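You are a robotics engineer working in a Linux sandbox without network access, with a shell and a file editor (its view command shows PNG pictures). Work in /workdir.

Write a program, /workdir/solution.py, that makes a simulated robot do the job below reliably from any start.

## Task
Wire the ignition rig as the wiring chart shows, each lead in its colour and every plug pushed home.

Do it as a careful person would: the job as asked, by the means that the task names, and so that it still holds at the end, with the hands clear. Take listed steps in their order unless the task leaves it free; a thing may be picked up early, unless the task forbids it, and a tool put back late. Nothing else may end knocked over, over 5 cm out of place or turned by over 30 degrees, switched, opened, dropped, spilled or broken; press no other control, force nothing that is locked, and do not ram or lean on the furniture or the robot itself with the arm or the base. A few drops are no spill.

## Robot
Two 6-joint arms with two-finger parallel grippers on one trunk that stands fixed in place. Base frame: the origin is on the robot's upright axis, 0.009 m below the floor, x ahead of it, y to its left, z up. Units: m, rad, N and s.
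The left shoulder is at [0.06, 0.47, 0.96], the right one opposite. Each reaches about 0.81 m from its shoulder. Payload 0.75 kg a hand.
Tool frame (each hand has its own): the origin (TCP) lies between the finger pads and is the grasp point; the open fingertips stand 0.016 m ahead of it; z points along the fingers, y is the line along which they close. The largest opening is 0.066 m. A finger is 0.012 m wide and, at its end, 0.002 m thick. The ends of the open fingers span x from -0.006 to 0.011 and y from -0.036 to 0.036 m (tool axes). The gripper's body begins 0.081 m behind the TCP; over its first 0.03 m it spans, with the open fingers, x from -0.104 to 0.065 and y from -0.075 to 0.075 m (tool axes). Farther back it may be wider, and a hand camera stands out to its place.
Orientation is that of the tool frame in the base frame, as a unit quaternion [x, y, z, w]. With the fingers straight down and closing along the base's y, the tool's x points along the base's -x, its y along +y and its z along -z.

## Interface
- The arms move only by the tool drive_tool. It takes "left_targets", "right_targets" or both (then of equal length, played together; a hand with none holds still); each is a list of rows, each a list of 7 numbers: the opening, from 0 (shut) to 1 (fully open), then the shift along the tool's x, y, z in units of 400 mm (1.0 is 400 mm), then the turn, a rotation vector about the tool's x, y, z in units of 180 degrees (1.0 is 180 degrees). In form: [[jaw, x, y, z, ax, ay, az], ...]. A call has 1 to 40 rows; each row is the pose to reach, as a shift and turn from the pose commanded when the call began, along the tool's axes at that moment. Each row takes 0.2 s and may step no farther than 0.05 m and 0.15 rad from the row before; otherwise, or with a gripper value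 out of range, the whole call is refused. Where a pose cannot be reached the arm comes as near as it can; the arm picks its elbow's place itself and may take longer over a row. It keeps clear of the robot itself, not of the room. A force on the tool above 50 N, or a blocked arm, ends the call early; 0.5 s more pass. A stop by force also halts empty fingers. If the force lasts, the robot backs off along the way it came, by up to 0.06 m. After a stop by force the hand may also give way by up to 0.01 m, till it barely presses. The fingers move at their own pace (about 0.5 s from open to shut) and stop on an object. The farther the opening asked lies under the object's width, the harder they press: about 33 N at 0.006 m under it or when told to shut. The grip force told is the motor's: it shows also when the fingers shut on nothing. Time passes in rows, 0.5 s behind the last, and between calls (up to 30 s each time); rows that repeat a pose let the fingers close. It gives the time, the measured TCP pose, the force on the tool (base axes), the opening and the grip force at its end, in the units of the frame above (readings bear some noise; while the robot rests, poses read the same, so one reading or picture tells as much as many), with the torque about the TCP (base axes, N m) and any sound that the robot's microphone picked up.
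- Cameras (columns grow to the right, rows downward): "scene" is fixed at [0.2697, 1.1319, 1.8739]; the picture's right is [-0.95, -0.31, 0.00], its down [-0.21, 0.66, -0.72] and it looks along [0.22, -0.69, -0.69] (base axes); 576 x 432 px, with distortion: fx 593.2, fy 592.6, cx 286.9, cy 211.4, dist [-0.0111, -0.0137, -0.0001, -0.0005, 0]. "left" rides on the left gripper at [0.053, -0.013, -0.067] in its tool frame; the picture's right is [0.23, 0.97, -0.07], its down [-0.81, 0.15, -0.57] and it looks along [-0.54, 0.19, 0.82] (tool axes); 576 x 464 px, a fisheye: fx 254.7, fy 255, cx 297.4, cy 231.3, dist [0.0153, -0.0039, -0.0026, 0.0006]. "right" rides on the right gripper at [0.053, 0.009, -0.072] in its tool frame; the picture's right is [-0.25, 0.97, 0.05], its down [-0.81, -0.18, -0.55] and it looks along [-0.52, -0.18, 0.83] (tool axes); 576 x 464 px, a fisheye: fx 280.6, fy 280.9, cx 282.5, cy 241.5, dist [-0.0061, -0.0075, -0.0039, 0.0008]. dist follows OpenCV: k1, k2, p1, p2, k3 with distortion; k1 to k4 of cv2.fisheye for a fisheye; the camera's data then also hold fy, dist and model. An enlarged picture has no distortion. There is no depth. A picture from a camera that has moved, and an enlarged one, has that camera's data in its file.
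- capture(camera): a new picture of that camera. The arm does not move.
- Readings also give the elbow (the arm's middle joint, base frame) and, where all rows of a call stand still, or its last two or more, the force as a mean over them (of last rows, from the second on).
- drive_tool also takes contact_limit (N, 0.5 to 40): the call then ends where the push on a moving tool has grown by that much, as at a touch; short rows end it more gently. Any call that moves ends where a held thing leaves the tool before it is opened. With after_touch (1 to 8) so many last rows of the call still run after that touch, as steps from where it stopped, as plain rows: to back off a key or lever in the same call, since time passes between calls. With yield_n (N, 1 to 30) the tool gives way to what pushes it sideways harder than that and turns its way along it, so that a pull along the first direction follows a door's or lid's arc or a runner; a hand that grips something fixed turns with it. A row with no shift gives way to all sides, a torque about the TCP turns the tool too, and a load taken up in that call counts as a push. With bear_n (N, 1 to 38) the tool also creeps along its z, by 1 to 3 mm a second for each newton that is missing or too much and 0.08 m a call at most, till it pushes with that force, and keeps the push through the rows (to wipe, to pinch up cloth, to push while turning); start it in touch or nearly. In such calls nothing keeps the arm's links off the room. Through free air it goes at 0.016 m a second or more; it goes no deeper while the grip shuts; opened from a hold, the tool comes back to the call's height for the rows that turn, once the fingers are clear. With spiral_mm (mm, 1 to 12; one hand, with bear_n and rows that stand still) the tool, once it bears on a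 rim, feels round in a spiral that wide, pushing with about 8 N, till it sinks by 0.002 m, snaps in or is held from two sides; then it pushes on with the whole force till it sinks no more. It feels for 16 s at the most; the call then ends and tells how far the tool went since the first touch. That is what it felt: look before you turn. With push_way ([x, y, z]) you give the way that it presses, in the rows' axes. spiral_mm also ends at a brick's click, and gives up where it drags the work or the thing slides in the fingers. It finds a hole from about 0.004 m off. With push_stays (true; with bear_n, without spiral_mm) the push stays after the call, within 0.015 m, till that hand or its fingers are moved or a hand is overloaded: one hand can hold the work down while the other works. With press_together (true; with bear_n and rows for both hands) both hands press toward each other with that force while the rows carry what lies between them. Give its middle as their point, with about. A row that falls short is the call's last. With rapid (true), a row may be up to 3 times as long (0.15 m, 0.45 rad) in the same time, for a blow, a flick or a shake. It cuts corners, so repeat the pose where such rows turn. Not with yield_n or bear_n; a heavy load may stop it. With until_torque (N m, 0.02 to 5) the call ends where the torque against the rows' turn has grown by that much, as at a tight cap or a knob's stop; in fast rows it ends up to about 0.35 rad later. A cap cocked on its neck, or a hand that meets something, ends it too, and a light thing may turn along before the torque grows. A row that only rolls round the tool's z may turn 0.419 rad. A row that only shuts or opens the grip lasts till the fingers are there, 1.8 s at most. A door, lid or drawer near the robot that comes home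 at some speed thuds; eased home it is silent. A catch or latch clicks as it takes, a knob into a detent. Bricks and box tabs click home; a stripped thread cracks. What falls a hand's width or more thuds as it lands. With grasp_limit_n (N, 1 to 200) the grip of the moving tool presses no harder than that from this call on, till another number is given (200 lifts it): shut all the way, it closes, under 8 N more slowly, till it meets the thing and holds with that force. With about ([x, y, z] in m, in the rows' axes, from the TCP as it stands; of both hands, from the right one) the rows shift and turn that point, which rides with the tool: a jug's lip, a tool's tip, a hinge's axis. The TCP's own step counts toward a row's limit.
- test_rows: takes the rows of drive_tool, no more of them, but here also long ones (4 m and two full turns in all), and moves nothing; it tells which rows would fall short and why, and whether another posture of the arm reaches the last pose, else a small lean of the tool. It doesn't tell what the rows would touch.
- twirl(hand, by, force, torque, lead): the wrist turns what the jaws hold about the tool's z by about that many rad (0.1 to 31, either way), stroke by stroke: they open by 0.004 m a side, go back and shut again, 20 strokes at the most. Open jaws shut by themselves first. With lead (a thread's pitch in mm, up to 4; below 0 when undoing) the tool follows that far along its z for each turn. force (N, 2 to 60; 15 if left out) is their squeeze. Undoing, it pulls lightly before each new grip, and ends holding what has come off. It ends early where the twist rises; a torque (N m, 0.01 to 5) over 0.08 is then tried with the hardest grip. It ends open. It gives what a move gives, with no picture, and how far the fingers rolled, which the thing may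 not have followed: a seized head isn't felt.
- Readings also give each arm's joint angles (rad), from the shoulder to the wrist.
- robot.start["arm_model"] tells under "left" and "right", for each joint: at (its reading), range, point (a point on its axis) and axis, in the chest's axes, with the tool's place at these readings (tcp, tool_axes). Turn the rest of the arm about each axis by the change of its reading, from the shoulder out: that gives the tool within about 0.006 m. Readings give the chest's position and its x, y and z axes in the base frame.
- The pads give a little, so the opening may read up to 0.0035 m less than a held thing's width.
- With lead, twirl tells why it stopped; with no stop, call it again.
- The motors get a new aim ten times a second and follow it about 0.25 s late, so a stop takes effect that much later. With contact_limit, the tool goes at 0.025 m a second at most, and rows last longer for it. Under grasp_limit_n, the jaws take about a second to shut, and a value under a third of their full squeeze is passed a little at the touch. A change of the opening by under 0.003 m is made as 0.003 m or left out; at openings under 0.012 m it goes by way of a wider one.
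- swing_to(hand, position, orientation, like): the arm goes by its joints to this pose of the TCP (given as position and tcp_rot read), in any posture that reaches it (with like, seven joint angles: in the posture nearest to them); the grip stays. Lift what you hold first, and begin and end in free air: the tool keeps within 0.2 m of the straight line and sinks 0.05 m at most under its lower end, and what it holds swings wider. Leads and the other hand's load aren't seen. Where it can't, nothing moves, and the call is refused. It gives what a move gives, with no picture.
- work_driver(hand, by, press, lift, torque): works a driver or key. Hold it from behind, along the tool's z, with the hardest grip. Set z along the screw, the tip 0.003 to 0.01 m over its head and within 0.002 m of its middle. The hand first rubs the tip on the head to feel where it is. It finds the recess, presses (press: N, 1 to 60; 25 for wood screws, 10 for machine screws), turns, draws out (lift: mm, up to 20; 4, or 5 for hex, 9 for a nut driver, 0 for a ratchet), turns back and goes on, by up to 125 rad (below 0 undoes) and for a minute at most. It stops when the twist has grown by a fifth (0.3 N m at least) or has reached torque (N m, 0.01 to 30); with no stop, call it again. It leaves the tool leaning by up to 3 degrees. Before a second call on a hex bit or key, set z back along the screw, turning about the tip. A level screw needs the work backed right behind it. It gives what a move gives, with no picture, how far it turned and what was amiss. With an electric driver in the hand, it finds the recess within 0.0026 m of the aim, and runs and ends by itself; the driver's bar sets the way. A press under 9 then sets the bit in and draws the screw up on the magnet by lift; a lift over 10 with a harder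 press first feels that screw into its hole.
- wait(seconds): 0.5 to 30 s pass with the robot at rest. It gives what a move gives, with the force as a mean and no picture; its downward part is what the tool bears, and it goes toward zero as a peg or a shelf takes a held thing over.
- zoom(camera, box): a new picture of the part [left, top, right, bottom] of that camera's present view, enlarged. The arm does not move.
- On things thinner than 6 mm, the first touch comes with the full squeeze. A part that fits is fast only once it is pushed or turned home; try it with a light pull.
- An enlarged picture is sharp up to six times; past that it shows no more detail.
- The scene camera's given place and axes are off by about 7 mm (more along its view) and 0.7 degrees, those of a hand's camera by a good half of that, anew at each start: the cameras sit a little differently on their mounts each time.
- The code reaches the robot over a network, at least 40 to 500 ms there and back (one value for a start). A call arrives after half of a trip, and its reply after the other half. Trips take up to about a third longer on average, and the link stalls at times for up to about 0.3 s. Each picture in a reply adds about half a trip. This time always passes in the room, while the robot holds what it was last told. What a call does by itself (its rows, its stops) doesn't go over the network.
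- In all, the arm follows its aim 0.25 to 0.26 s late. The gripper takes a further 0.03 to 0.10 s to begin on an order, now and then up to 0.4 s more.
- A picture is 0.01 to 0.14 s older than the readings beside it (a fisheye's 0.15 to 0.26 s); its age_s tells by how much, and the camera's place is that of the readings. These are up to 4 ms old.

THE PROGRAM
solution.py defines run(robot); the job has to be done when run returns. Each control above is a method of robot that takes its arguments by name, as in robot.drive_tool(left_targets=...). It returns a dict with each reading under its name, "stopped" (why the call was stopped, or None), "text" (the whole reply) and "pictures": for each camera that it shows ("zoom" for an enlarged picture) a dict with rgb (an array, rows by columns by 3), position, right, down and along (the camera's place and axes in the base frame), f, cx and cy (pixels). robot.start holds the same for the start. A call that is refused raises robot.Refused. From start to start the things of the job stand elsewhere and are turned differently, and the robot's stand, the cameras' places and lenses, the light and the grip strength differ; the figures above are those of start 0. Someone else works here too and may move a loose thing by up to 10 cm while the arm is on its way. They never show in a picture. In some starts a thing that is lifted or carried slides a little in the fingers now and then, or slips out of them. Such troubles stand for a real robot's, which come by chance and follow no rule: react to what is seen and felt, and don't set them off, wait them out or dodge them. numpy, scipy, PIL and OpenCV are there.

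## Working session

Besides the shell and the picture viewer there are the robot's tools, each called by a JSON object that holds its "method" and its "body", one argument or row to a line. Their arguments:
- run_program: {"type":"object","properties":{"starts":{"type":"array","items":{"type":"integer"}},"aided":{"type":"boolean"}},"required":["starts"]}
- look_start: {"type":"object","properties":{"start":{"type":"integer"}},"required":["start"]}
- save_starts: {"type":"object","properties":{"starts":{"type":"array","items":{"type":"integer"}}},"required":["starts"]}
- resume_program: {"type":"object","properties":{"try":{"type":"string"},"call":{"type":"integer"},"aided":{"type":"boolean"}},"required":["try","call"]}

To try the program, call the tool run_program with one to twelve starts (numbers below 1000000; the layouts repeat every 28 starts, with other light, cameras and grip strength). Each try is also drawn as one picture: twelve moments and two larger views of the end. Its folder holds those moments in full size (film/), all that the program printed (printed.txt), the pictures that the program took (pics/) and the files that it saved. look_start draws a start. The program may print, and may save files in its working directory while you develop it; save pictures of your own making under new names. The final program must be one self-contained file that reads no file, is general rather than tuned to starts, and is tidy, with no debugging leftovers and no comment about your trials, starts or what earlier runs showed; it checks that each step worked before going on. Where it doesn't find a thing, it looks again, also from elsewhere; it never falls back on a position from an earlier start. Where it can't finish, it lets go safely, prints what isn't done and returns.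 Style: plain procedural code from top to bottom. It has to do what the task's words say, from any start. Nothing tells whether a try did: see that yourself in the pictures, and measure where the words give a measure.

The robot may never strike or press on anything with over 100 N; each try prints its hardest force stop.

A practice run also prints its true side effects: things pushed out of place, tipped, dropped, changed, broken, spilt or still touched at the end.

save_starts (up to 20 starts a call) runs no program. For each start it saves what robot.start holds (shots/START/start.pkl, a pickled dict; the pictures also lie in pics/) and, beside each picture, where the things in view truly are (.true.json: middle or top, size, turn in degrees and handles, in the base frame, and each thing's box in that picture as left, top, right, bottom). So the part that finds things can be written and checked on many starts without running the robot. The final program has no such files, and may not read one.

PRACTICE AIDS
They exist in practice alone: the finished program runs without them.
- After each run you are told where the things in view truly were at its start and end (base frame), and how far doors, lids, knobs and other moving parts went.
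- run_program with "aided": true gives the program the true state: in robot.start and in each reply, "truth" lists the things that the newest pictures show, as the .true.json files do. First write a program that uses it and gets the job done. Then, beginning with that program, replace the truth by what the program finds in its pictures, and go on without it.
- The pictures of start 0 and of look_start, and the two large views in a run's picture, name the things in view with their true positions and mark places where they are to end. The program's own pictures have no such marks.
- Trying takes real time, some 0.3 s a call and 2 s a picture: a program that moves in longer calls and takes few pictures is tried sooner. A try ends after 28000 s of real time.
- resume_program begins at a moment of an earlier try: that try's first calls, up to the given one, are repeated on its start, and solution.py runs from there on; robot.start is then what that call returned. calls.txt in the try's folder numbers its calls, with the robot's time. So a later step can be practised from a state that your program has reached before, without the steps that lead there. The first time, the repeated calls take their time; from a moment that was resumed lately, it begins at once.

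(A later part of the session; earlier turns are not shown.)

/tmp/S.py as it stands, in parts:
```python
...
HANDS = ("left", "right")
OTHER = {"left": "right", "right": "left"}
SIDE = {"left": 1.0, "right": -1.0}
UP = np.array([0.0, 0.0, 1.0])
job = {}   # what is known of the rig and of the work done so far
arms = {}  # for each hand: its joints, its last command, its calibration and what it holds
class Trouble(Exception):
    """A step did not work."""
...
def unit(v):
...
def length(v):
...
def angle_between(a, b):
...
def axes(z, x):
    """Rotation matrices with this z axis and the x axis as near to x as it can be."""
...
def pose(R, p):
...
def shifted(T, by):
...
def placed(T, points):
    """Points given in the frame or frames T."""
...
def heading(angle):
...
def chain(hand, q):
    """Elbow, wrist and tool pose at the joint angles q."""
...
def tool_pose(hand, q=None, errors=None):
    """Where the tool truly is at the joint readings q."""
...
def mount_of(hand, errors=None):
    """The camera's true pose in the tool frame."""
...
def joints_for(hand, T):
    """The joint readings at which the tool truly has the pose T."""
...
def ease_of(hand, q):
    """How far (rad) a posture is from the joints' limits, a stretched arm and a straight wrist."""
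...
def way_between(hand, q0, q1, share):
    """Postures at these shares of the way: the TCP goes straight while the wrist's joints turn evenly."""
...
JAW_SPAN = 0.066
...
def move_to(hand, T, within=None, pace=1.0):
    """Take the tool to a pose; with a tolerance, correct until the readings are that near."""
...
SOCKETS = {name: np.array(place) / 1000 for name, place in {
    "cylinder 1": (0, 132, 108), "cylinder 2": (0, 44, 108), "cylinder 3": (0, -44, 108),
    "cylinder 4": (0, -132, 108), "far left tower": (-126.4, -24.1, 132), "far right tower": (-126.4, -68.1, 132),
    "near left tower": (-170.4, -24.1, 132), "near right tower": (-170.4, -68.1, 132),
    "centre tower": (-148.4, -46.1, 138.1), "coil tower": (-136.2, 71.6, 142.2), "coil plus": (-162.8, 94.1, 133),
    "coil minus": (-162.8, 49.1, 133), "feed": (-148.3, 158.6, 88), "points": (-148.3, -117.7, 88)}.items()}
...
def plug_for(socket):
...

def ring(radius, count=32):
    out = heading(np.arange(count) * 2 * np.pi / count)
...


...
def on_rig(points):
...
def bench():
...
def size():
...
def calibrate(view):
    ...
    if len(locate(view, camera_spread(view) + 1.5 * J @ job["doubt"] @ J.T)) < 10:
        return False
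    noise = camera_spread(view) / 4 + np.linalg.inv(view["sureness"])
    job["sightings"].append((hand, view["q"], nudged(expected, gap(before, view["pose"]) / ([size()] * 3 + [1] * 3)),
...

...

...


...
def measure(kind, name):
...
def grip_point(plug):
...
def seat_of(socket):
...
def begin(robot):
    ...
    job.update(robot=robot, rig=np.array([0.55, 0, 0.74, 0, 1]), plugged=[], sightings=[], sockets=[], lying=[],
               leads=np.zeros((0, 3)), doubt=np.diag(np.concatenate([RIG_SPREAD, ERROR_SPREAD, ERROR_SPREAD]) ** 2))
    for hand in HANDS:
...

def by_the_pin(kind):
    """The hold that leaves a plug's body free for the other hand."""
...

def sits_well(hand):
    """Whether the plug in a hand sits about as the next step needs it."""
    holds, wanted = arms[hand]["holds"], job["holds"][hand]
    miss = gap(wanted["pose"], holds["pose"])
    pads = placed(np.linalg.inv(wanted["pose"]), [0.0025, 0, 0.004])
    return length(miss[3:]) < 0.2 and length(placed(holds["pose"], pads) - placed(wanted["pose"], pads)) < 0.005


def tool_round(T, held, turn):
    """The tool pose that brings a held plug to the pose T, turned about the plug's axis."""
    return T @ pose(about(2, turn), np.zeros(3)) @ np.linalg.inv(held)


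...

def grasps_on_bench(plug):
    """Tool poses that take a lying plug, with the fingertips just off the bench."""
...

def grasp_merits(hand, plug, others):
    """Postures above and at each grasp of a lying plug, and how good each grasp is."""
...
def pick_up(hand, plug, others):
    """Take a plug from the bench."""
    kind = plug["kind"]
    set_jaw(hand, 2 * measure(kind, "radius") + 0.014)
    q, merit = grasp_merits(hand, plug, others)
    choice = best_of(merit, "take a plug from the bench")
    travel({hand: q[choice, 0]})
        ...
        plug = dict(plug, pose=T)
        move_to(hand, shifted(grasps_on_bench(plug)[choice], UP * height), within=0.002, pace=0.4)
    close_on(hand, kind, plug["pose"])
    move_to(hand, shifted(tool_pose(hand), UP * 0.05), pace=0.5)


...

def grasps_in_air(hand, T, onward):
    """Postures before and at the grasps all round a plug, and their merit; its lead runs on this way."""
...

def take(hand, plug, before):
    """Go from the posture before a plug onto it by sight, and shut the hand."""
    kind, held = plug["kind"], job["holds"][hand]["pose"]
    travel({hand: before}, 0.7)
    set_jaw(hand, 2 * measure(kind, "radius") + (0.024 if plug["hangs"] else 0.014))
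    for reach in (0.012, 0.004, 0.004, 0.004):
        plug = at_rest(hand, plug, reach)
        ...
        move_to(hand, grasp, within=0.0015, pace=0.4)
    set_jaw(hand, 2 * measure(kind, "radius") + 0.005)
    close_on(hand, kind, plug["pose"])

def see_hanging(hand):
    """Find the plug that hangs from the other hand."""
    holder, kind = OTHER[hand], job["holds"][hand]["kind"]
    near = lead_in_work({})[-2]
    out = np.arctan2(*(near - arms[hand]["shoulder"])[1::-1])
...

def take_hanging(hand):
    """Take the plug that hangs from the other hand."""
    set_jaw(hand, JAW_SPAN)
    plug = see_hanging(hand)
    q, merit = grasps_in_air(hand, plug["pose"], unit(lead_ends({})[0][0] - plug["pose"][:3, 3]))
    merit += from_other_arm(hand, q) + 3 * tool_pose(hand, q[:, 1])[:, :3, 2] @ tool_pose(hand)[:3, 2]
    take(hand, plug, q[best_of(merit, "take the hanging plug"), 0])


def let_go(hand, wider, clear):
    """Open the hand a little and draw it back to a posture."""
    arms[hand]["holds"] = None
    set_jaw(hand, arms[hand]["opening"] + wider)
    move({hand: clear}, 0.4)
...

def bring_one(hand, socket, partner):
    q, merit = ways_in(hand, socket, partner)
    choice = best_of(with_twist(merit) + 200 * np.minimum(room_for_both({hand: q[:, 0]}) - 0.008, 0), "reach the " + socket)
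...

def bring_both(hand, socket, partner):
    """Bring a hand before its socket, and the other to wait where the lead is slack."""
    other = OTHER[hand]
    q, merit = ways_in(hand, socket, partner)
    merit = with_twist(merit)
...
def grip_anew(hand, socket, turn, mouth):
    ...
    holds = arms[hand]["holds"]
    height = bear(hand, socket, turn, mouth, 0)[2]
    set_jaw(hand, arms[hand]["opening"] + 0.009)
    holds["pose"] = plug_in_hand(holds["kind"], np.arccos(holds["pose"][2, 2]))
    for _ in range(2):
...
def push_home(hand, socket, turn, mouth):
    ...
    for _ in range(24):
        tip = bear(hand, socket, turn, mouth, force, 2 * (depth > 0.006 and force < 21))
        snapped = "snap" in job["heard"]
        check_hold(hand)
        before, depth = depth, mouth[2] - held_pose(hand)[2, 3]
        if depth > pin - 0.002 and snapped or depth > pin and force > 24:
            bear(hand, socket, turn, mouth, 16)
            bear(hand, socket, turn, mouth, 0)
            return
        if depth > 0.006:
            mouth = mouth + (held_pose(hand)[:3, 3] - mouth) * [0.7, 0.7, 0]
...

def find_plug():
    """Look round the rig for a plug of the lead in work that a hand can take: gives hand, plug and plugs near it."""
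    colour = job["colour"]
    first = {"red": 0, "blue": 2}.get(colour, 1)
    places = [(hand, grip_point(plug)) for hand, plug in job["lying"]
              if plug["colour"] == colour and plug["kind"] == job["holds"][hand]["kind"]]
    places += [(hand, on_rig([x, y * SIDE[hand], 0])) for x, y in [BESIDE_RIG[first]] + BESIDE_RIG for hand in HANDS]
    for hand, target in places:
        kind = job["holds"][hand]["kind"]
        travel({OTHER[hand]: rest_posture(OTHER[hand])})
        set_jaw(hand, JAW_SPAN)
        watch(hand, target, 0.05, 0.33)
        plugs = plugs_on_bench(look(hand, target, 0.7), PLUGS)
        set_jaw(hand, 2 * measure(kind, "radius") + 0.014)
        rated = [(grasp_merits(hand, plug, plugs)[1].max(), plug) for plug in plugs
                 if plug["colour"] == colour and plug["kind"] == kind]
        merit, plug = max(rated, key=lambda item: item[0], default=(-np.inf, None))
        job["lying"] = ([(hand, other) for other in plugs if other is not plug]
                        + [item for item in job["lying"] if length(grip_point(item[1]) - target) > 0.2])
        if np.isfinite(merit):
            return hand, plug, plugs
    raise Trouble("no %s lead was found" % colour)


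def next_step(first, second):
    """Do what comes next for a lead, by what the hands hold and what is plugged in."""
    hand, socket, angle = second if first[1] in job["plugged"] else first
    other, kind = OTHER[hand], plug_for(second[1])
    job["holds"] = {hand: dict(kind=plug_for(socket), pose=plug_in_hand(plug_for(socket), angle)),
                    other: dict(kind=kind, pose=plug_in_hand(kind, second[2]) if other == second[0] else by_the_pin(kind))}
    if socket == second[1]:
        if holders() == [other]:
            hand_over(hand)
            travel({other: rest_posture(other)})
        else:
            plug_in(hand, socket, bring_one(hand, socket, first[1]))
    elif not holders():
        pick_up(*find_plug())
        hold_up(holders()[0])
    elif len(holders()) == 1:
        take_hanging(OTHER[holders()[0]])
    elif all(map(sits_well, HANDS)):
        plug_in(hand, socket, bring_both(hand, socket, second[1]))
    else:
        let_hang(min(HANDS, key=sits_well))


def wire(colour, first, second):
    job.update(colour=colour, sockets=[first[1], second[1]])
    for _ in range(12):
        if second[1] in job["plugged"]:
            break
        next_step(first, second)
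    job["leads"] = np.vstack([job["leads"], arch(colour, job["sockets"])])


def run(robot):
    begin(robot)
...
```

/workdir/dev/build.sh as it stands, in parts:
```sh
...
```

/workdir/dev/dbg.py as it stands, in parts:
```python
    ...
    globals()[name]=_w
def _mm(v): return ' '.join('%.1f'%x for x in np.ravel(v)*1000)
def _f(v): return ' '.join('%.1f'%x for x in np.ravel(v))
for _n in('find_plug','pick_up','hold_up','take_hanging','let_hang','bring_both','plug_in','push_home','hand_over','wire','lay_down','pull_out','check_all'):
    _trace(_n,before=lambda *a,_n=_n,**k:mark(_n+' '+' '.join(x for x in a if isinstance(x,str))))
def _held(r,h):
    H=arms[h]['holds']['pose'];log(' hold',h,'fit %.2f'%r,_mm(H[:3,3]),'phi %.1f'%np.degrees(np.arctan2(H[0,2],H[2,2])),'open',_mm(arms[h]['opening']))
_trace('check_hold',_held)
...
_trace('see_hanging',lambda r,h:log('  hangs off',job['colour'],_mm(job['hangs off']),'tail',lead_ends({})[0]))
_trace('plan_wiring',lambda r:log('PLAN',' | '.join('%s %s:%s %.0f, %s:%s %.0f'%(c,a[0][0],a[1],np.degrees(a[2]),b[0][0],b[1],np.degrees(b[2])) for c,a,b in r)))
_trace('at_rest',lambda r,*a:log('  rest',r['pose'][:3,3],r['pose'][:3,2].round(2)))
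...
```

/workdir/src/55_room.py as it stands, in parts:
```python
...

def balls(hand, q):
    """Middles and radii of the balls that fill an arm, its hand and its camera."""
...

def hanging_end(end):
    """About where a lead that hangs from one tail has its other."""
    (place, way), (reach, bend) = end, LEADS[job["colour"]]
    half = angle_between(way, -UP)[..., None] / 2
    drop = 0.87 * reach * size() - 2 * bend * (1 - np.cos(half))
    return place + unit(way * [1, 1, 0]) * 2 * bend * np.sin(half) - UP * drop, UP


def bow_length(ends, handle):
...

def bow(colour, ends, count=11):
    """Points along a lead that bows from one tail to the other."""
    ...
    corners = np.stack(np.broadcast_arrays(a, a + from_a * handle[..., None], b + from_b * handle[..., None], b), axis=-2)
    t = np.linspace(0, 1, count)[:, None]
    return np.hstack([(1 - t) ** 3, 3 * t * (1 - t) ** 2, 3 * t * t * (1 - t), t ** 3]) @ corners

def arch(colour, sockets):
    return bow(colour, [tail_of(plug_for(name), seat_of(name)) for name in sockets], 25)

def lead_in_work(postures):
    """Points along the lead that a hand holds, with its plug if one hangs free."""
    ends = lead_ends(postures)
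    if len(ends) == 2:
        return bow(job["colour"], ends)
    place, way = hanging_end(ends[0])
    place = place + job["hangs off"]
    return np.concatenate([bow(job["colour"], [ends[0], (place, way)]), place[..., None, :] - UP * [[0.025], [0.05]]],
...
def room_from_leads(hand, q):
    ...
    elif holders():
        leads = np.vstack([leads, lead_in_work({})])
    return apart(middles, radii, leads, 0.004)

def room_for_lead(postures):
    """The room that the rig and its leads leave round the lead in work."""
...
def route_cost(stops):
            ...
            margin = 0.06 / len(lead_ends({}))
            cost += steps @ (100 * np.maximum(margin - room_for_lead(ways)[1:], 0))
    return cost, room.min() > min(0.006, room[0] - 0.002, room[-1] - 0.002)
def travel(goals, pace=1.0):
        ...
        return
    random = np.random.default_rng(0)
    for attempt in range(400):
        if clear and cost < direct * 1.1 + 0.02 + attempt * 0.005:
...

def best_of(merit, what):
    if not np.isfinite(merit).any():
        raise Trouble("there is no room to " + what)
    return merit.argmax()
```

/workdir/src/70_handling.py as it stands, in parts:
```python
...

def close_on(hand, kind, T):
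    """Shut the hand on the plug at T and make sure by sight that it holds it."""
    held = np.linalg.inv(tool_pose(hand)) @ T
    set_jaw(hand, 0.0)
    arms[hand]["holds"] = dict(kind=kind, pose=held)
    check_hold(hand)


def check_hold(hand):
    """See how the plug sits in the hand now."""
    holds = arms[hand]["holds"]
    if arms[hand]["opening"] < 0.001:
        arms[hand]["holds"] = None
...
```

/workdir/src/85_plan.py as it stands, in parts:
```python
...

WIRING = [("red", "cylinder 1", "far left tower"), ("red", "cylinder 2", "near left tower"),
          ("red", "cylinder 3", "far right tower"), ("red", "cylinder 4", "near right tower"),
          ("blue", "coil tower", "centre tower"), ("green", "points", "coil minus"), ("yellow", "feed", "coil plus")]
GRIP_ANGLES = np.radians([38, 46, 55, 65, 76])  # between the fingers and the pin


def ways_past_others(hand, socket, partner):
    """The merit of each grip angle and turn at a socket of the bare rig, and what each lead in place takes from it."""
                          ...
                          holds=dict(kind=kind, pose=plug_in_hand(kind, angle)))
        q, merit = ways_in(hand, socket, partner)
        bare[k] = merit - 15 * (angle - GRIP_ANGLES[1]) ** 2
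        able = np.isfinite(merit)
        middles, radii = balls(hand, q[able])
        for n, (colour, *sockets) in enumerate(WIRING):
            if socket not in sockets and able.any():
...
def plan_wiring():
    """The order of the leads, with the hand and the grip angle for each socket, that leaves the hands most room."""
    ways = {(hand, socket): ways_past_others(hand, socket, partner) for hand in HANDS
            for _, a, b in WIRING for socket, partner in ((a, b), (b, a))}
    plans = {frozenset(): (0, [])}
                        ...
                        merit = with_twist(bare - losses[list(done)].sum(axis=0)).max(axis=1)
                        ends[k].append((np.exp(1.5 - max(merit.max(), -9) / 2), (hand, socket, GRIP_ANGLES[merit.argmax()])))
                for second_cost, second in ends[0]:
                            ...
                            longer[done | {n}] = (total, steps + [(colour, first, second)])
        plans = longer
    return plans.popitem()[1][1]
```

```bash
cd /workdir && python3 - <<'EOF'
import re
def sub(path,a,b,n=1):
    s=open(path).read()
    assert a in s,(path,a[:60])
    open(path,'w').write(s.replace(a,b) if n==0 else s.replace(a,b,n))
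def cut(path,start,end,new=''):
    s=open(path).read();i=s.index(start);j=s.index(end,i) if end else len(s)
    open(path,'w').write(s[:i]+new+s[j:])
open('dev/ed.py','w').write('''
def sub(path,a,b,n=1):
    path='/workdir/src/'+path+'.py' if '/' not in path else path
    s=open(path).read()
    assert a in s,(path,a[:60])
    open(path,'w').write(s.replace(a,b) if n==0 else s.replace(a,b,n))
def put(name,new):
    """replace top-level function `name` (in whichever src file) by the text new"""
    import glob,re
    for p in sorted(glob.glob('/workdir/src/*.py')):
        s=open(p).read();m=re.search(r'^def %s\\(.*?(?=^\\S|\\Z)'%name,s,re.S|re.M)
        if m:
            open(p,'w').write(s[:m.start()]+(new.strip('\\n')+'\\n\\n\\n' if new else '')+s[m.end():]);return
    raise KeyError(name)
''')
import sys;sys.path.insert(0,'dev')
from ed import sub,put
cut('src/85_plan.py','WIRING =','GRIP_ANGLES')
sub('40_rig','HOLES = ','''WIRING = [("red", "cylinder 1", "far left tower"), ("red", "cylinder 2", "near left tower"),
          ("red", "cylinder 3", "far right tower"), ("red", "cylinder 4", "near right tower"),
          ("blue", "coil tower", "centre tower"), ("green", "points", "coil minus"), ("yellow", "feed", "coil plus")]
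HOLES = ''')
sub('40_rig','def ring(','''def lead_of(socket):
    """The colour of a socket's lead, and the socket at its other end."""
    return next((colour, b if socket == a else a) for colour, a, b in WIRING if socket in (a, b))


def ring(''')
cut('src/55_room.py','LEADS = ','def balls','''# A lead's length, how long it hangs, and the length over which it bends under its plug's weight.
LEADS = {"red": (0.32, 0.245, 0.05), "blue": (0.245, 0.215, 0.08), "yellow": (0.255, 0.225, 0.04),
         "green": (0.255, 0.225, 0.04)}


''')
put('hanging_end','''
def hanging_end(end):
    """About where a lead that hangs from one tail has its other."""
    (place, way), (_, reach, bend) = end, LEADS[job["colour"]]
    half = angle_between(way, -UP)[..., None] / 2
    drop = reach * size() - 2 * bend * (1 - np.cos(half))
    return place + unit(way * [1, 1, 0]) * 2 * bend * np.sin(half) - UP * drop, UP
''')
sub('55_room','def bow(colour, ends, count=11):','def bow(colour, ends):')
sub('55_room','np.linspace(0, 1, count)[:, None]','np.linspace(0, 1, 19)[:, None]')
put('arch','''
def arch(socket):
    """Points along a socket's lead when both its plugs are home."""
    colour, partner = lead_of(socket)
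    return bow(colour, [tail_of(plug_for(name), seat_of(name)) for name in (socket, partner)])
''')
put('lead_in_work','''
def lead_from(ends):
    """Points along the lead in work when it has these ends, with its plug if one hangs free."""
    if len(ends) == 2:
        return bow(job["colour"], ends)
    place, way = hanging_end(ends[0])
    place = place + job["hangs off"]
    return np.concatenate([bow(job["colour"], [ends[0], (place, way)]), place[..., None, :] - UP * [[0.025], [0.05]]],
                          axis=-2)


def past_palm(hand, q, lead):
    """How far a lead passes from the body of a hand, on which it could get caught."""
    middles, radii = balls(hand, q)
    return apart(middles[..., 2 * len(FINGER):, :], radii[2 * len(FINGER):], lead, 0)
''')
sub('55_room','''            if len(ends) == 2:
                reach, bend = LEADS[job["colour"]]
                rooms.append(reach * size() - bow_length(ends, 0.75 * bend))
''','''            rooms.append(past_palm(hand, postures[hand], lead_from(ends)) + 0.005)
            if len(ends) == 2:
                rooms.append(LEADS[job["colour"]][0] * size() - bow_length(ends, 0.055))
''')
sub('55_room','np.vstack([leads, lead_in_work({})])','np.vstack([leads, lead_from(lead_ends({}))])')
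put('room_for_lead','''
def room_for_lead(ends):
    """The room that the rig and its leads leave round the lead in work."""
    points = lead_from(ends)
    points[..., 2] = np.maximum(points[..., 2], bench() + 0.06)
    return np.minimum(room_at(points).min(axis=-1), apart(points, np.zeros(points.shape[-2]), job["leads"], 0))
''')
sub('55_room','room_for_lead(ways)[1:]','room_for_lead(lead_ends(ways))[1:]')
put('best_of','''
def best_of(merit, what):
    """The best choice; after setbacks, one of the better ones."""
    if not np.isfinite(merit).any():
        raise Trouble("there is no room to " + what)
    return np.argmax(merit + job["chance"].normal(0, 0.1 * min(job["setbacks"], 4), np.shape(merit)))
''')
sub('55_room','    random = np.random.default_rng(0)\n','    random = job["chance"]\n')
sub('60_setup','''leads=np.zeros((0, 3)), doubt=''','''leads=np.zeros((0, 3)), setbacks=0, chance=np.random.default_rng(0),
               doubt=''')

put('sits_well','''
def hold_for(hand, kind, by_pin):
    return by_the_pin(kind) if by_pin else plug_in_hand(kind, job["parts"][hand]["angle"])


def hold_of(hand):
    """How far a held plug's shoulder stands before the middle of the pads, and its axis beyond it."""
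    holds = arms[hand]["holds"]
    way, tip = holds["pose"][:3, 2], holds["pose"][:3, 3] - [0.0025, 0, 0.004]
    return tip @ way - measure(holds["kind"], "pin"), np.cross(tip, way)[1] * np.sign(way[0])
''')
put('grasps_on_bench','''
def grasps_on_bench(plug, by_pin):
    """Tool poses that take a lying plug, with the fingertips just off the bench."""
    kind, way = plug["kind"], plug["pose"][:3, 2]
    T = pose(axes(way, np.cross(way, UP)), plug["pose"][:3, 3])
    poses = np.array([tool_round(T, by_the_pin(kind, sign * angle) if by_pin else plug_in_hand(kind, sign * angle, 0.008, 0.0145),
                                 roll + (sign < 0) * np.pi) for sign in (1, -1)
                      for angle in np.radians(np.arange(90 if by_pin else 54, 127, 6)) for roll in (0, -0.2, 0.2)])
    half = measure(kind, "radius") + 0.007
    tips = placed(poses, [(x, y, 0.016) for x in (-0.006, 0.011) for y in (-half, half)])
    return backed(poses, np.maximum(bench() + 0.0012 - tips[..., 2].min(axis=1), 0)[:, None] / -poses[:, 2:3, 2])
''')
put('by_the_pin','''
def by_the_pin(kind, angle=1.8):
    """The hold that leaves a plug's body free for the other hand."""
    return plug_in_hand(kind, angle, 0.008, -0.018 if kind == "long" else -0.014)
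''')
put('grasp_merits','''
def picked_by_pin(hand, kind):
    """Whether a hand has to pick a plug by its pin for the plug to end in the right hold; hand-overs swap pin and body."""
    own, other = job["parts"][hand], job["parts"][OTHER[hand]]
    return not own["socket"] if kind == own["kind"] else bool(other["socket"])


def grasp_merits(hand, plug, others):
    """Postures above and at each grasp of a lying plug, and how good each grasp is."""
    kind, part = plug["kind"], job["parts"][hand]
    by_pin = picked_by_pin(hand, kind)
    grasps = grasps_on_bench(plug, by_pin)
    q, merit = merits(hand, np.stack([shifted(grasps, UP * 0.05), shifted(grasps, UP * 0.012), grasps], axis=1),
                      np.array([0.008, 0.003, -0.006]))
    near = [placed(other["pose"], -UP * back) for other in others if other is not plug for back in (0.01, 0.025, 0.04)]
    crowding = apart(*balls(hand, q[:, 2]), np.reshape(near, (-1, 3)), 0.01)
    held = np.linalg.inv(grasps) @ plug["pose"]
    shallow = np.cross(held[:, :3, 3] - [0.0025, 0, 0.004], held[:, :3, 2])[:, 1] * np.sign(held[:, 0, 2])
    ready = np.abs(np.arctan2(held[:, 0, 2], held[:, 2, 2]) - part["angle"]) < 0.08
    merit += 1.0 * ready * (kind == part["kind"]) - (kind != part["kind"]) - by_pin * (1 if kind == "long" else 3)
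    return q, merit + 150 * np.minimum(crowding, 0.004) - 300 * shallow - 3 * np.abs(grasps[:, 2, 1])
''')
sub('70_handling','grasps_on_bench(plug)[choice]','grasps_on_bench(plug, picked_by_pin(hand, kind))[choice]')
sub('70_handling','''    close_on(hand, kind, plug["pose"])
    move_to(hand, shifted(tool_pose(hand), UP * 0.05), pace=0.5)''','''    close_on(hand, kind, plug["pose"])
    job["hangs off"] = np.zeros(3)
    move_to(hand, shifted(tool_pose(hand), UP * 0.05), pace=0.5)''')
put('grasps_in_air','''
def grasps_in_air(hand, T, held, lead):
    """Postures before and at the grasps all round a plug, and their merit."""
    grasps = tool_round(T, held, TURNS)
    q, merit = merits(hand, np.stack([backed(grasps, 0.06), grasps], axis=1), 0.012)
    return q, merit + 100 * np.minimum(past_palm(hand, q[:, 1], lead) - 0.03, 0)
''')
sub('70_handling','def take(hand, plug, before):','def take(hand, plug, held, before):')
sub('70_handling','''    kind, held = plug["kind"], job["holds"][hand]["pose"]
    travel({hand: before}, 0.7)
    set_jaw(hand, 2 * measure(kind, "radius") + (0.024 if plug["hangs"] else 0.014))
''','''    kind = plug["kind"]
    travel({hand: before}, 0.7)
    set_jaw(hand, width_at(kind, held) + (0.024 if plug["hangs"] else 0.011))
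''')
sub('70_handling','''    set_jaw(hand, 2 * measure(kind, "radius") + 0.005)
''','''    set_jaw(hand, width_at(kind, held) + 0.007)
''')
sub('70_handling','def hold_for(','''def width_at(kind, held):
    """How wide a plug is where a hold grips it."""
    by_pin = length(held[:3, 3]) < measure(kind, "pin") + 0.005
    return 2 * measure(kind, "pin radius" if by_pin else "radius")


def hold_for(''')
sub('70_handling','job["holds"][hand]["kind"]\n    near = lead_in_work({})[-2]','job["parts"][hand]["kind"]\n    near = lead_from(lead_ends({}))[-2]')
put('take_hanging','''
def take_hanging(hand):
    """Have the other hand hold the lead up, and take the plug that hangs down."""
    part = job["parts"][hand]
    hold_up(OTHER[hand])
    set_jaw(hand, JAW_SPAN)
    plug = see_hanging(hand)
    held = hold_for(hand, part["kind"], not part["socket"])
    q, merit = grasps_in_air(hand, plug["pose"], held, lead_from(lead_ends({}) + [tail_of(part["kind"], plug["pose"])]))
    merit += from_other_arm(hand, q) + 2 * tool_pose(hand, q[:, 1])[:, :3, 2] @ tool_pose(hand)[:3, 2]
    take(hand, plug, held, q[best_of(merit, "take the hanging plug"), 0])
    job["hung"] = {hand: arms[hand]["q"] for hand in HANDS}
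''')
put('let_go','''
def let_go(hand, wider):
    """Open the hand a little and draw it back."""
    arms[hand]["holds"] = None
    set_jaw(hand, arms[hand]["opening"] + wider)
    draw_back(hand)


def draw_back(hand):
    q = joints_for(hand, backed(tool_pose(hand), np.arange(0, 0.075, 0.01)[:, None]))
    room = room_for_both({hand: q})
    free = np.cumprod((ease_of(hand, q) > -0.05) & (room > min(room[0], 0.005) - 0.003)).sum()
    if free > 1:
        move({hand: q[free - 1]}, 0.4)
''')
put('let_hang','''
def let_hang():
    """Go back to where the hanging plug was taken, and let it hang again."""
    travel(job["hung"], 0.7)
    let_go(min(HANDS, key=lambda hand: tool_pose(hand)[2, 3]), 0.04)
''')
put('hand_over','''
def meeting_places(kind, fixed):
    """Poses of a plug at which the hands might meet, with the lead's other end fixed or free."""
    poses = []
    for turn in TURNS[::3]:
        for lean in (0.6, 1.0, 1.4, 1.8):
            way = heading(turn) * np.sin(lean) - UP * np.cos(lean)
            if fixed:
                reach = 0.62 * LEADS[job["colour"]][0] * size()
                tails = [fixed[0][0] + reach * (heading(turn + aside) * np.cos(rise) + UP * np.sin(rise))
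                         for rise in (lean / 2, lean / 2 + 0.35) for aside in (-0.7, 0, 0.7)]
            else:
                tails = [[on_rig([-0.28, 0, 0])[0] + x, 0, bench() + z] + way * [0.05, 0, 0]
                         for x in (-0.02, 0.03) for z in (0.33, 0.39, 0.45)]
            poses += [pose(axes(way, UP), tail + way * measure(kind, "length")) for tail in tails]
    return poses


def hand_over(hand):
    """Give this hand the plug that the other holds: the pin if that holds the body, else the body."""
    giver = OTHER[hand]
    kind, given = arms[giver]["holds"]["kind"], arms[giver]["holds"]["pose"]
    held = hold_for(hand, kind, hold_of(giver)[0] > 0)
    job["hangs off"] = np.zeros(3)
    set_jaw(hand, width_at(kind, held) + 0.011)
    fingers = 2 * len(FINGER)
    own, others = hand_balls(hand), hand_balls(giver)
    round_plug = placed(tool_round(given, held, TURNS), own[:, :3])
    close = apart(round_plug[:, :fingers], own[:fingers, 3], others[:, :3], others[:, 3])
    wide = apart(round_plug[:, fingers:], own[fingers:, 3], others[:, :3], others[:, 3])
    spacing = np.where((close > -0.001) & (wide > 0.025), 400 * np.minimum(close, 0.004) + 30 * np.minimum(wide, 0.05), -np.inf)
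    spacing = np.array([np.roll(spacing, k) for k in range(len(TURNS))])
    fixed = lead_ends({})[1:]
    options = []
    for T in [held_pose(giver)] + meeting_places(kind, fixed):
        ends = [tail_of(kind, T)] + fixed
        q, merit = grasps_in_air(hand, T, held, lead_from(ends))
        if np.isfinite(merit).any():
            giving, other_merit = grasps_in_air(giver, T, given, lead_from(ends))
            other_merit += 200 * np.minimum(room_for_both({giver: giving[:, 1], hand: rest_posture(hand)}, [giver]) - 0.02, 0)
            total = other_merit[:, None] + merit + spacing + 60 * min(room_for_lead(ends), 0.05)
            k, j = np.unravel_index(total.argmax(), total.shape)
            options.append((total[k, j] - 5 * length(T[:3, 3] - held_pose(giver)[:3, 3]), giving[k, 1], q[j]))
    merit = [total + 200 * min(apart(*balls(hand, q[0]), *balls(giver, giving)) - 0.025, 0) for total, giving, q in options]
    _, giving, q = options[best_of(merit, "hand a plug over")]
    if room_for_both({giver: way_between(giver, arms[giver]["q"], giving, np.linspace(0, 1, 25))}).min() < 0.012:
        travel({hand: rest_posture(hand)})
    travel({giver: giving}, 0.7)
    check_hold(giver)
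    take(hand, dict(kind=kind, pose=held_pose(giver), hangs=False), held, q[0])
    let_go(giver, 0.012)
    check_hold(hand)
''')
put('balls','''
def hand_balls(hand):
    """The balls that fill a hand and its camera, in the tool frame."""
    finger = FINGER + [0, max(arms[hand]["jaw"], arms[hand]["opening"]) / 2, 0, 0]
    return np.vstack([finger, finger * [1, -1, 1, 1], PALM, [*placed(mount_of(hand), -UP * 0.013), 0.017]])


def balls(hand, q):
    """Middles and radii of the balls that fill a hand and its forearm."""
    elbow, wrist, _ = chain(hand, q + arms[hand]["errors"][:6])
    parts = hand_balls(hand)
    forearm = wrist[..., None, :] + (elbow - wrist)[..., None, :] * np.linspace(0.12, 1, 8)[:, None]
    return np.concatenate([placed(tool_pose(hand, q), parts[:, :3]), forearm], axis=-2), np.append(parts[:, 3], [0.042] * 8)
''')
put('ways_in','''
def ways_in(hand, socket):
    """For each turn about a socket the postures before it, over it, at home and drawn back, and their merit."""
    over = over_socket(hand, socket, TURNS, 0.008)
    home = over_socket(hand, socket, TURNS, -measure(plug_for(socket), "pin"))
    poses = np.stack([shifted(backed(over, 0.04), UP * 0.02), over, home, backed(home, 0.03), backed(home, 0.07)], axis=1)
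    q, merit = merits(hand, poses, ROOM_TO_PLUG)
    lead = arch(socket)
    merit += 100 * np.minimum(unwound(hand, q[:, 2], unit(lead[-1] - lead[0])) - 0.025, 0)
    merit += 60 * np.minimum(past_palm(hand, q[:, 2], lead) - 0.02, 0)
    return q, merit + 60 * np.minimum(room_from_leads(hand, q[:, 1:]).min(axis=1), 0.025)
''')
sub('80_plugging','def bring_one(hand, socket, partner):\n    q, merit = ways_in(hand, socket, partner)','''def sits_well(hand):
    """Whether a hand holds the plug that is its part, and in a way that will do for it."""
    part, holds = job["parts"][hand], arms[hand]["holds"]
    proud, shallow = hold_of(hand)
    if holds["kind"] != part["kind"] or not part["socket"]:
        return holds["kind"] == part["kind"] and proud < 0
    return (0.012 < proud < 0.026 and shallow < 0.008 and holds["pose"][0, 2] > 0
            and with_twist(ways_in(hand, part["socket"])[1]).max() > part["merit"] - 2 - 0.5 * job["setbacks"])


def bring_one(hand, socket):
    q, merit = ways_in(hand, socket)''')
sub('80_plugging','def bring_both(hand, socket, partner):','def bring_both(hand, socket):')
sub('80_plugging','''    other = OTHER[hand]
    q, merit = ways_in(hand, socket, partner)''','''    other, partner = OTHER[hand], lead_of(socket)[1]
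    q, merit = ways_in(hand, socket)''')
sub('80_plugging','''        tip = bear(hand, socket, turn, mouth, force, 2 * (depth > 0.006 and force < 21))
        snapped = "snap" in job["heard"]
        check_hold(hand)
        before, depth = depth, mouth[2] - held_pose(hand)[2, 3]
        if depth > pin - 0.002 and snapped or depth > pin and force > 24:
            bear(hand, socket, turn, mouth, 16)
            bear(hand, socket, turn, mouth, 0)
            return
''','''        tip = bear(hand, socket, turn, mouth, force, 2 * (depth > 0.006 and force < 21))
        if "snap" in job["heard"] and -tip[2] > pin - 0.003:
            return True
        check_hold(hand)
        before, depth = depth, mouth[2] - held_pose(hand)[2, 3]
        if depth > pin and force > 24:
            return True
''')
sub('80_plugging','''    bear(hand, socket, turn, mouth, 0)
    raise Trouble("the plug does not go home in the " + socket)
''','''    return False
''')
put('plug_in','''
def draw_out(hand, socket, turn, mouth):
    """Pull the held plug straight out of a socket."""
    for force in (4, 7, 9, 11, 11, 13, 13, 15, 15, 18, 18, 21, 24, 27, 30):
        if bear(hand, socket, turn, mouth, -force, 1)[2] > -0.003:
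            steer(hand, socket, turn, mouth, 0.02)
            return
    bear(hand, socket, turn, mouth, 0)
    raise Trouble("the plug sticks in the " + socket)


def plug_in(hand, socket, turn):
    mouth = find_hole(hand, socket, turn)
    if not push_home(hand, socket, turn, mouth):
        draw_out(hand, socket, turn, mouth)
        raise Trouble("the plug does not go home in the " + socket)
    job["plugged"].append(socket)
    bear(hand, socket, turn, held_pose(hand)[:3, 3], 0)
    let_go(hand, 0.009)
    look(hand, on_rig(SOCKETS[socket]), 0.7)
    travel({hand: rest_posture(hand)})
''')
sub('85_plan','def ways_past_others(hand, socket, partner):','def ways_past_others(hand, socket):')
sub('85_plan','''ways_in(hand, socket, partner)
        bare[k] = merit - 15 * (angle - GRIP_ANGLES[1]) ** 2''','''ways_in(hand, socket)
        bare[k] = merit - 8 * (angle - (0.8 if kind == "long" else 1.13)) ** 2''')
sub('85_plan','for n, (colour, *sockets) in','for n, (_, *sockets) in')
sub('85_plan','arch(colour, sockets)','arch(sockets[0])')
sub('85_plan','[38, 46, 55, 65, 76]','[42, 48, 56, 65, 74]')
sub('85_plan','''ways_past_others(hand, socket, partner) for hand in HANDS
            for _, a, b in WIRING for socket, partner in ((a, b), (b, a))}''','ways_past_others(hand, socket) for hand in HANDS for socket in SOCKETS}')
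cut('src/85_plan.py','                        ends[k].append(','        plans = longer','''                        ends[k].append(dict(hand=hand, socket=socket, kind=plug_for(socket), merit=merit.max(),
                                            angle=GRIP_ANGLES[merit.argmax()]))
                for second in ends[0]:
                    for first in ends[1]:
                        total = (cost + sum(np.exp(1.5 - max(end["merit"], -9) / 2) for end in (first, second))
                                 - 0.3 * (first["kind"] == "bullet") * len(done)
                                 + (first["hand"] == second["hand"]) * (0.3 if colour == "red" else 3))
                        if total < longer.get(done | {n}, [np.inf])[0]:
                            longer[done | {n}] = (total, steps + [(colour, first, second)])
''')
put('find_plug','''
def find_plug():
    """Look round the rig for a plug of the lead in work that a hand can take: gives hand, plug and plugs near it."""
    colour = job["colour"]
    hands = sorted(HANDS, key=lambda hand: (not job["parts"][hand]["socket"], job["parts"][hand]["kind"] != "long"))
    first = {"red": 0, "blue": 2}.get(colour, 1)
    if colour in ("yellow", "green"):
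        hands = HANDS[::1 if colour == "yellow" else -1]
    places = [(hand, on_rig([x, y * SIDE[hand], 0])) for x, y in [BESIDE_RIG[first]] + BESIDE_RIG for hand in hands]
    for hand, plug in job["lying"]:
        if plug["colour"] == colour:
            places.insert(int(hand != hands[0]), (hand, grip_point(plug)))
    for hand, target in places:
        travel({OTHER[hand]: rest_posture(OTHER[hand])})
        set_jaw(hand, JAW_SPAN)
        watch(hand, target, 0.05, 0.33)
        plugs = plugs_on_bench(look(hand, target, 0.7), PLUGS)
        set_jaw(hand, 0.034)
        rated = [(grasp_merits(hand, plug, plugs)[1].max(), plug) for plug in plugs if plug["colour"] == colour]
        merit, plug = max(rated, key=lambda item: item[0], default=(-np.inf, None))
        job["lying"] = ([(hand, other) for other in plugs if other is not plug]
                        + [item for item in job["lying"] if length(grip_point(item[1]) - target) > 0.2])
        if np.isfinite(merit):
            return hand, plug, plugs
    raise Trouble("no %s lead was found" % colour)
''')
put('next_step','''
def next_step(first, second):
    """Do what comes next for a lead, by what the hands hold and what is plugged in."""
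    part = second if first["socket"] in job["plugged"] else first
    hand, socket = part["hand"], part["socket"]
    job["parts"] = {hand: part, OTHER[hand]: second if second["hand"] != hand else dict(second, socket=None)}
    if not holders():
        if part is second:
            raise Trouble("lost")
        pick_up(*find_plug())
    elif len(holders()) == 2:
        if sits_well(hand):
            plug_in(hand, socket, bring_both(hand, socket))
        else:
            let_hang()
    elif part is second and holders() == [hand] and sits_well(hand):
        plug_in(hand, socket, bring_one(hand, socket))
    elif part is first and sits_well(holders()[0]):
        take_hanging(OTHER[holders()[0]])
    else:
        hand_over(OTHER[holders()[0]])
''')
put('wire','''
def wire(colour, first, second):
    job.update(colour=colour, sockets=[first["socket"], second["socket"]], setbacks=0)
    for _ in range(12):
        if second["socket"] in job["plugged"]:
            job["leads"] = np.vstack([job["leads"], arch(first["socket"])])
            return
        next_step(first, second)
    raise Trouble("loop")
''')
sub('dev/dbg.py',"(c,a[0][0],a[1],np.degrees(a[2]),b[0][0],b[1],np.degrees(b[2]))","(c,a['hand'][0],a['socket'],np.degrees(a['angle']),b['hand'][0],b['socket'],np.degrees(b['angle']))")
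sub('dev/dbg.py',"'open',_mm(arms[h]['opening']))","'open',_mm(arms[h]['opening']),'proud/shallow',_mm(hold_of(h)))")
EOF
cat > dev/t5.py <<'EOF'
# offline smoke test of planning-only functions with stubbed motion
from util import *
import time
S=source()
V=len(sys.argv)>2
r=[x for x in recs('010_start18','mark') if x['name']=='cal'][0]
RIGS=pickle.load(open('rigs.pkl','rb'))
rng=np.random.default_rng(1);dist=[0]
def move(goals,pace=1):
    for h,q in goals.items():
        dist[0]+=S.length(q-S.arms[h]['q']);S.arms[h]['q']=np.array(q)
        if V: print('   move',h,S.tool_pose(h)[:3,3].round(2),'z',S.tool_pose(h)[:3,2].round(1),'x',S.tool_pose(h)[:3,0].round(1),np.round(q,1))
S.move=move
def set_jaw(h,o,**k): S.arms[h]['jaw']=o; S.arms[h]['opening']=o if o else S.arms[h]['opening']-.009
S.set_jaw=set_jaw
S.check_hold=lambda h:1
S.wait=lambda s:None
def take(hand,plug,held,before):
    S.travel({hand:before})
    grasp=S.pose(S.axes(plug["pose"][:3, 2], S.tool_pose(hand, before)[:3, 1]), plug["pose"][:3, 3]) @ np.linalg.inv(held)
    S.move_to(hand,grasp);set_jaw(hand,S.width_at(plug['kind'],held)+.007); set_jaw(hand,0); S.arms[hand]['holds']=dict(kind=plug['kind'],pose=held)
S.take=take
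def see_hanging(hand):
    near=S.lead_from(S.lead_ends({}))[-2]; out=np.arctan2(*(near - S.arms[hand]["shoulder"])[1::-1])
    S.watch(hand, near, 0.28, .1, S.heading(out + .3 * S.SIDE[hand]))
    S.job['hangs off']=rng.normal(0,.025,3)
    return dict(kind=S.job['parts'][hand]['kind'],pose=S.pose(S.axes([*rng.normal(0,.3,2),-1],[0,1,0]),near-S.UP*.03+S.job['hangs off']),hangs=True)
S.see_hanging=see_hanging
def find_plug():
    P=S.job['parts'];return (sorted(S.HANDS,key=lambda h:(not P[h]['socket'],P[h]['kind']!='long',(h=='left')==(S.job['colour']=='green')))[0],None,None)
S.find_plug=find_plug
def pick_up(h,a,b):
    kind=S.job['parts'][h]['kind']
    S.travel({h:S.joints_for(h,S.pose(S.axes(-S.UP,[-.3,-S.SIDE[h],0]),S.on_rig([-.15,.33*S.SIDE[h],.07])))})
    set_jaw(h,.025);set_jaw(h,0);S.arms[h]['holds']=dict(kind=kind,pose=S.plug_in_hand(kind,rng.choice([1.3,1.57,-1.57]),.008,.0145));S.job['hangs off']=np.zeros(3)
S.pick_up=pick_up
def plug_in(h,s,turn):
    S.move_to(h,S.over_socket(h,s,turn,-S.measure(S.plug_for(s),'pin')));S.job['plugged'].append(s)
    S.let_go(h,.009);S.travel({h:S.rest_posture(h)})
S.plug_in=plug_in
for n in ('pick_up','take_hanging','let_hang','bring_both','bring_one','hand_over'):
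    def w(*a,f=getattr(S,n),n=n):
        t=time.time();dist[0]=0;print(n,*[x for x in a if isinstance(x,str)],end='\n' if V else '');r=f(*a);print('(%.0fs %.0f); '%(time.time()-t,dist[0]),end='');return r
    setattr(S,n,w)
for s in map(int,sys.argv[1].split(',')):
    restore(S,r);print('\nSTART',s)
    for h in S.HANDS: S.arms[h].update(trim=np.zeros((2,6)),holds=None)
    S.job.update(plugged=[],sockets=[],lying=[],leads=np.zeros((0,3)),setbacks=0,chance=np.random.default_rng(0),rig=np.array(RIGS[s]))
    for step in S.plan_wiring():
        print('\n',step[0],end=': ')
        try: S.wire(*step)
        except S.Trouble as e:
            print('TROUBLE',e,end='')
            for h in S.HANDS: S.arms[h].update(holds=None,q=S.rest_posture(h))
            S.job['plugged']=list({*S.job['plugged'],*S.job['sockets']})
EOF
cd dev && python3 t5.py 18,0 2>&1 | tail -30
```

```text
START 18

 red: pick_up left(0s 1); hand_over right(3s 7); hand_over left(3s 2); take_hanging right(0s 13); bring_both right near left tower(0s 3); bring_one left cylinder 2(0s 1); 
 red: pick_up left(0s 2); hand_over right(4s 6); hand_over left(3s 2); take_hanging right(0s 11); bring_both right far left tower(1s 6); bring_one left cylinder 1(0s 1); 
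 blue: pick_up left(0s 2); hand_over right(4s 6); hand_over left(4s 3); take_hanging right(0s 13); bring_both right centre tower(1s 3); bring_one left coil tower(1s 2); 
 red: pick_up right(0s 2); take_hanging left(0s 11); bring_both right far right tower(1s 7); hand_over right(5s 5); bring_one right cylinder 3(3s 5); 
 red: pick_up right(0s 2); take_hanging leftTROUBLE there is no room to take the hanging plug
 yellow: pick_up left(0s 2); take_hanging right(0s 9); bring_both right coil plus(1s 5); bring_one left feed(1s 2); 
 green: pick_up right(0s 2); take_hanging left(0s 7); bring_both left coil minus(0s 3); bring_one right points(1s 2); 
START 0

 red: pick_up left(0s 1); hand_over right(3s 7); hand_over left(3s 3); take_hanging right(0s 11); bring_both right near left tower(0s 2); bring_one left cylinder 2(0s 1); 
 red: pick_up left(0s 2); hand_over right(3s 7); hand_over left(3s 3); take_hanging right(0s 12); bring_both right far left tower(0s 7); bring_one left cylinder 1(0s 1); 
 blue: pick_up left(0s 2); hand_over right(4s 7); hand_over left(4s 2); take_hanging right(0s 12); bring_both right centre tower(0s 2); bring_one left coil tower(0s 1); 
 red: pick_up right(0s 2); take_hanging left(0s 11); bring_both right far right tower(1s 6); hand_over right(5s 5); bring_one right cylinder 3(2s 5); 
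 red: pick_up right(0s 2); hand_over left(4s 4); hand_over right(3s 3); take_hanging left(0s 12); bring_both left near right tower(1s 7); bring_one right cylinder 4(0s 1); 
 yellow: pick_up left(0s 2); hand_over right(4s 6); take_hanging left(0s 10); bring_both left coil plus(0s 3); hand_over left(7s 5); bring_one left feed(3s 4); 
 green: pick_up right(0s 3); hand_over left(4s 3); hand_over right(4s 2); take_hanging left(0s 11); bring_both left coil minus(1s 7); bring_one right points(2s 3); 
```

```bash
cd /workdir && python3 - <<'EOF'
import sys;sys.path.insert(0,'dev')
from ed import sub,put
put('close_on','''
def close_on(hand, kind, T):
    """Shut the hand on the plug at T and make sure by sight that it holds it."""
    held = np.linalg.inv(tool_pose(hand)) @ T
    set_jaw(hand, 0.0)
    arms[hand]["holds"] = dict(kind=kind, pose=held)
    try:
        check_hold(hand)
    except Trouble:
        arms[hand]["holds"] = None
        raise
''')
sub('80_plugging','def plug_in(','''def take_seated(hand, socket):
    """Take hold of a plug that stands in a socket; gives the hand's turn about it."""
    kind = plug_for(socket)
    held = hold_for(hand, kind, False)
    set_jaw(hand, width_at(kind, held) + 0.007)
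    job["plugged"].remove(socket)
    arms[hand]["holds"] = dict(kind=kind, pose=held)
    q, merit = ways_in(hand, socket)
    arms[hand]["holds"] = None
    job["plugged"].append(socket)
    choice = best_of(with_twist(merit), "reach the " + socket)
    take(hand, dict(kind=kind, pose=seat_of(socket), hangs=False), held, q[choice, 4])
    job["plugged"].remove(socket)
    return TURNS[choice]


def pull_out(hand, socket):
    turn = take_seated(hand, socket)
    draw_out(hand, socket, turn, np.append(held_pose(hand)[:2, 3], on_rig(SOCKETS[socket])[2]))


def plug_in(''')
sub('90_main','''        if part is second:
            raise Trouble("lost")
        pick_up(*find_plug())
''','''        if part is second:
            job["parts"][first["hand"]] = first
            pull_out(first["hand"], first["socket"])
        else:
            pick_up(*find_plug())
''')
put('wire','''
def recover():
    """After a setback: take the empty hands out of the way and see what the others hold."""
    for hand in HANDS:
        if not arms[hand]["holds"]:
            let_go(hand, 0.01)
            travel({hand: rest_posture(hand)})
    for hand in holders():
        check_hold(hand)


def wire(colour, first, second):
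    job.update(colour=colour, sockets=[first["socket"], second["socket"]], setbacks=0)
    troubled = False
    for _ in range(16):
        try:
            if troubled:
                troubled = False
                recover()
            if second["socket"] in job["plugged"]:
                job["leads"] = np.vstack([job["leads"], arch(first["socket"])])
                return
            next_step(first, second)
        except (Trouble, job["robot"].Refused) as trouble:
            note(trouble)
            troubled = True
            job["setbacks"] += 1
    raise Trouble("loop")


def note(trouble):
    print("Setback with the %s lead: %s." % (job["colour"], trouble))
''')
sub('dev/dbg.py',"def _mm(v)","def note(t): log('TROUBLE',t,[f.name for f in _tb.extract_tb(t.__traceback__) if f.name[0]!='_'][1:])\ndef _mm(v)")
EOF
cd dev && python3 t5.py 18 v 2>&1 | head -32; cd ..; dev/build.sh dev/dbg.py
```

```text
START 18

 red: pick_up left
   move left [0.39 0.4  0.81] z [ 0. -0. -1.] x [-0.3 -1.  -0. ] [ 0.2  0.3  2.1 -0.   0.7  1.5]
(0s 1); hand_over right
   move left [0.31 0.33 0.83] z [ 0. -0. -1.] x [-0.2 -1.   0. ] [0.5 0.1 2.3 0.  0.7 1.8]
   move left [0.37 0.2  1.  ] z [ 0.  -0.9 -0.3] x [ 1.  -0.1  0.3] [0.3 0.1 2.1 1.4 1.2 2.3]
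   move left [0.33 0.01 1.07] z [ 0. -1. -0.] x [ 1.   0.  -0.2] [0.8 0.3 1.9 2.1 1.  2.6]
   move right [ 0.39 -0.05  1.11] z [-0.3  0.7 -0.6] x [ 0.9  0.2 -0.3] [ 0.7  0.5  1.   0.8  1.5 -2.5]
   move right [ 0.37 -0.01  1.07] z [-0.3  0.7 -0.6] x [ 0.9  0.2 -0.3] [ 0.7  0.5  1.1  0.8  1.3 -2.5]
   move left [0.33 0.08 1.07] z [ 0. -1. -0.] x [ 1.   0.  -0.2] [0.6 0.1 2.1 2.  1.1 2.6]
(3s 7); hand_over left
   move right [ 0.39 -0.04  1.07] z [-0.   0.5 -0.8] x [ 0.7 -0.6 -0.4] [ 0.8  0.4  1.1  0.3  1.2 -1.6]
   move left [0.36 0.05 1.07] z [ 0.1 -1.  -0. ] x [ 1.   0.1 -0.2] [0.7 0.2 2.  2.  1.  2.7]
   move left [ 0.36 -0.01  1.07] z [ 0.1 -1.  -0. ] x [ 1.   0.1 -0.2] [0.8 0.3 1.8 2.  0.9 2.7]
   move right [ 0.39 -0.08  1.13] z [-0.   0.5 -0.8] x [ 0.7 -0.6 -0.4] [ 0.7  0.3  1.1  0.3  1.4 -1.6]
(3s 2); take_hanging right
   move right [ 0.33 -0.42  1.1 ] z [-0. -0. -1.] x [-1. -0.  0.] [ 0.2 -0.3  1.7 -0.1  1.6  0.2]
   move left [0.21 0.07 1.17] z [-0.2 -0.7 -0.7] x [-0.8 -0.3  0.6] [ 0.9 -0.1  1.5  0.7  1.3  1.4]
   move left [0.28 0.16 1.15] z [ 0.3 -0.  -1. ] x [-0.4  0.9 -0.1] [ 1.1  0.   1.3 -0.3  1.7 -0.1]
   move right [ 0.12 -0.07  1.04] z [ 0.8  0.5 -0.4] x [ 0.4 -0.9 -0.3] [ 1.9 -0.   2.1 -1.4  1.1  0.8]
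   move right [0.3  0.   0.94] z [-0.   0.9 -0.3] x [ 0.3 -0.3 -0.9] [ 0.9  0.4  2.   1.9  0.7 -2.6]
   move right [0.3  0.06 0.92] z [-0.   0.9 -0.3] x [ 0.3 -0.3 -0.9] [ 1.   0.5  1.8  2.   0.7 -2.6]
(0s 13); bring_both right near left tower
   move right [ 0.41 -0.02  0.96] z [-0.   0.9 -0.4] x [-0.  -0.4 -0.9] [ 0.7  0.5  1.7  1.4  0.7 -1.9]
   move left [0.57 0.12 1.  ] z [-0.  -0.7 -0.7] x [ 0.   0.7 -0.7] [ 0.4  0.8  0.7  0.8  1.4 -1.3]
(0s 3);    move right [0.41 0.02 0.9 ] z [-0.   0.9 -0.4] x [-0.  -0.4 -0.9] [ 0.8  0.6  1.6  1.5  0.7 -2. ]
   move right [ 0.41 -0.04  0.93] z [ 0.   0.9 -0.4] x [-0.  -0.4 -0.9] [ 0.6  0.5  1.8  1.5  0.8 -2. ]
   move right [ 0.33 -0.42  1.1 ] z [-0. -0. -1.] x [-1. -0.  0.] [ 0.2 -0.3  1.7 -0.1  1.6  0.2]
bring_one left cylinder 2
   move left [0.57 0.14 0.96] z [ 0.3 -0.6 -0.7] x [-0.3  0.7 -0.7] [ 0.4  0.6  1.2  0.6  0.9 -1.1]
```

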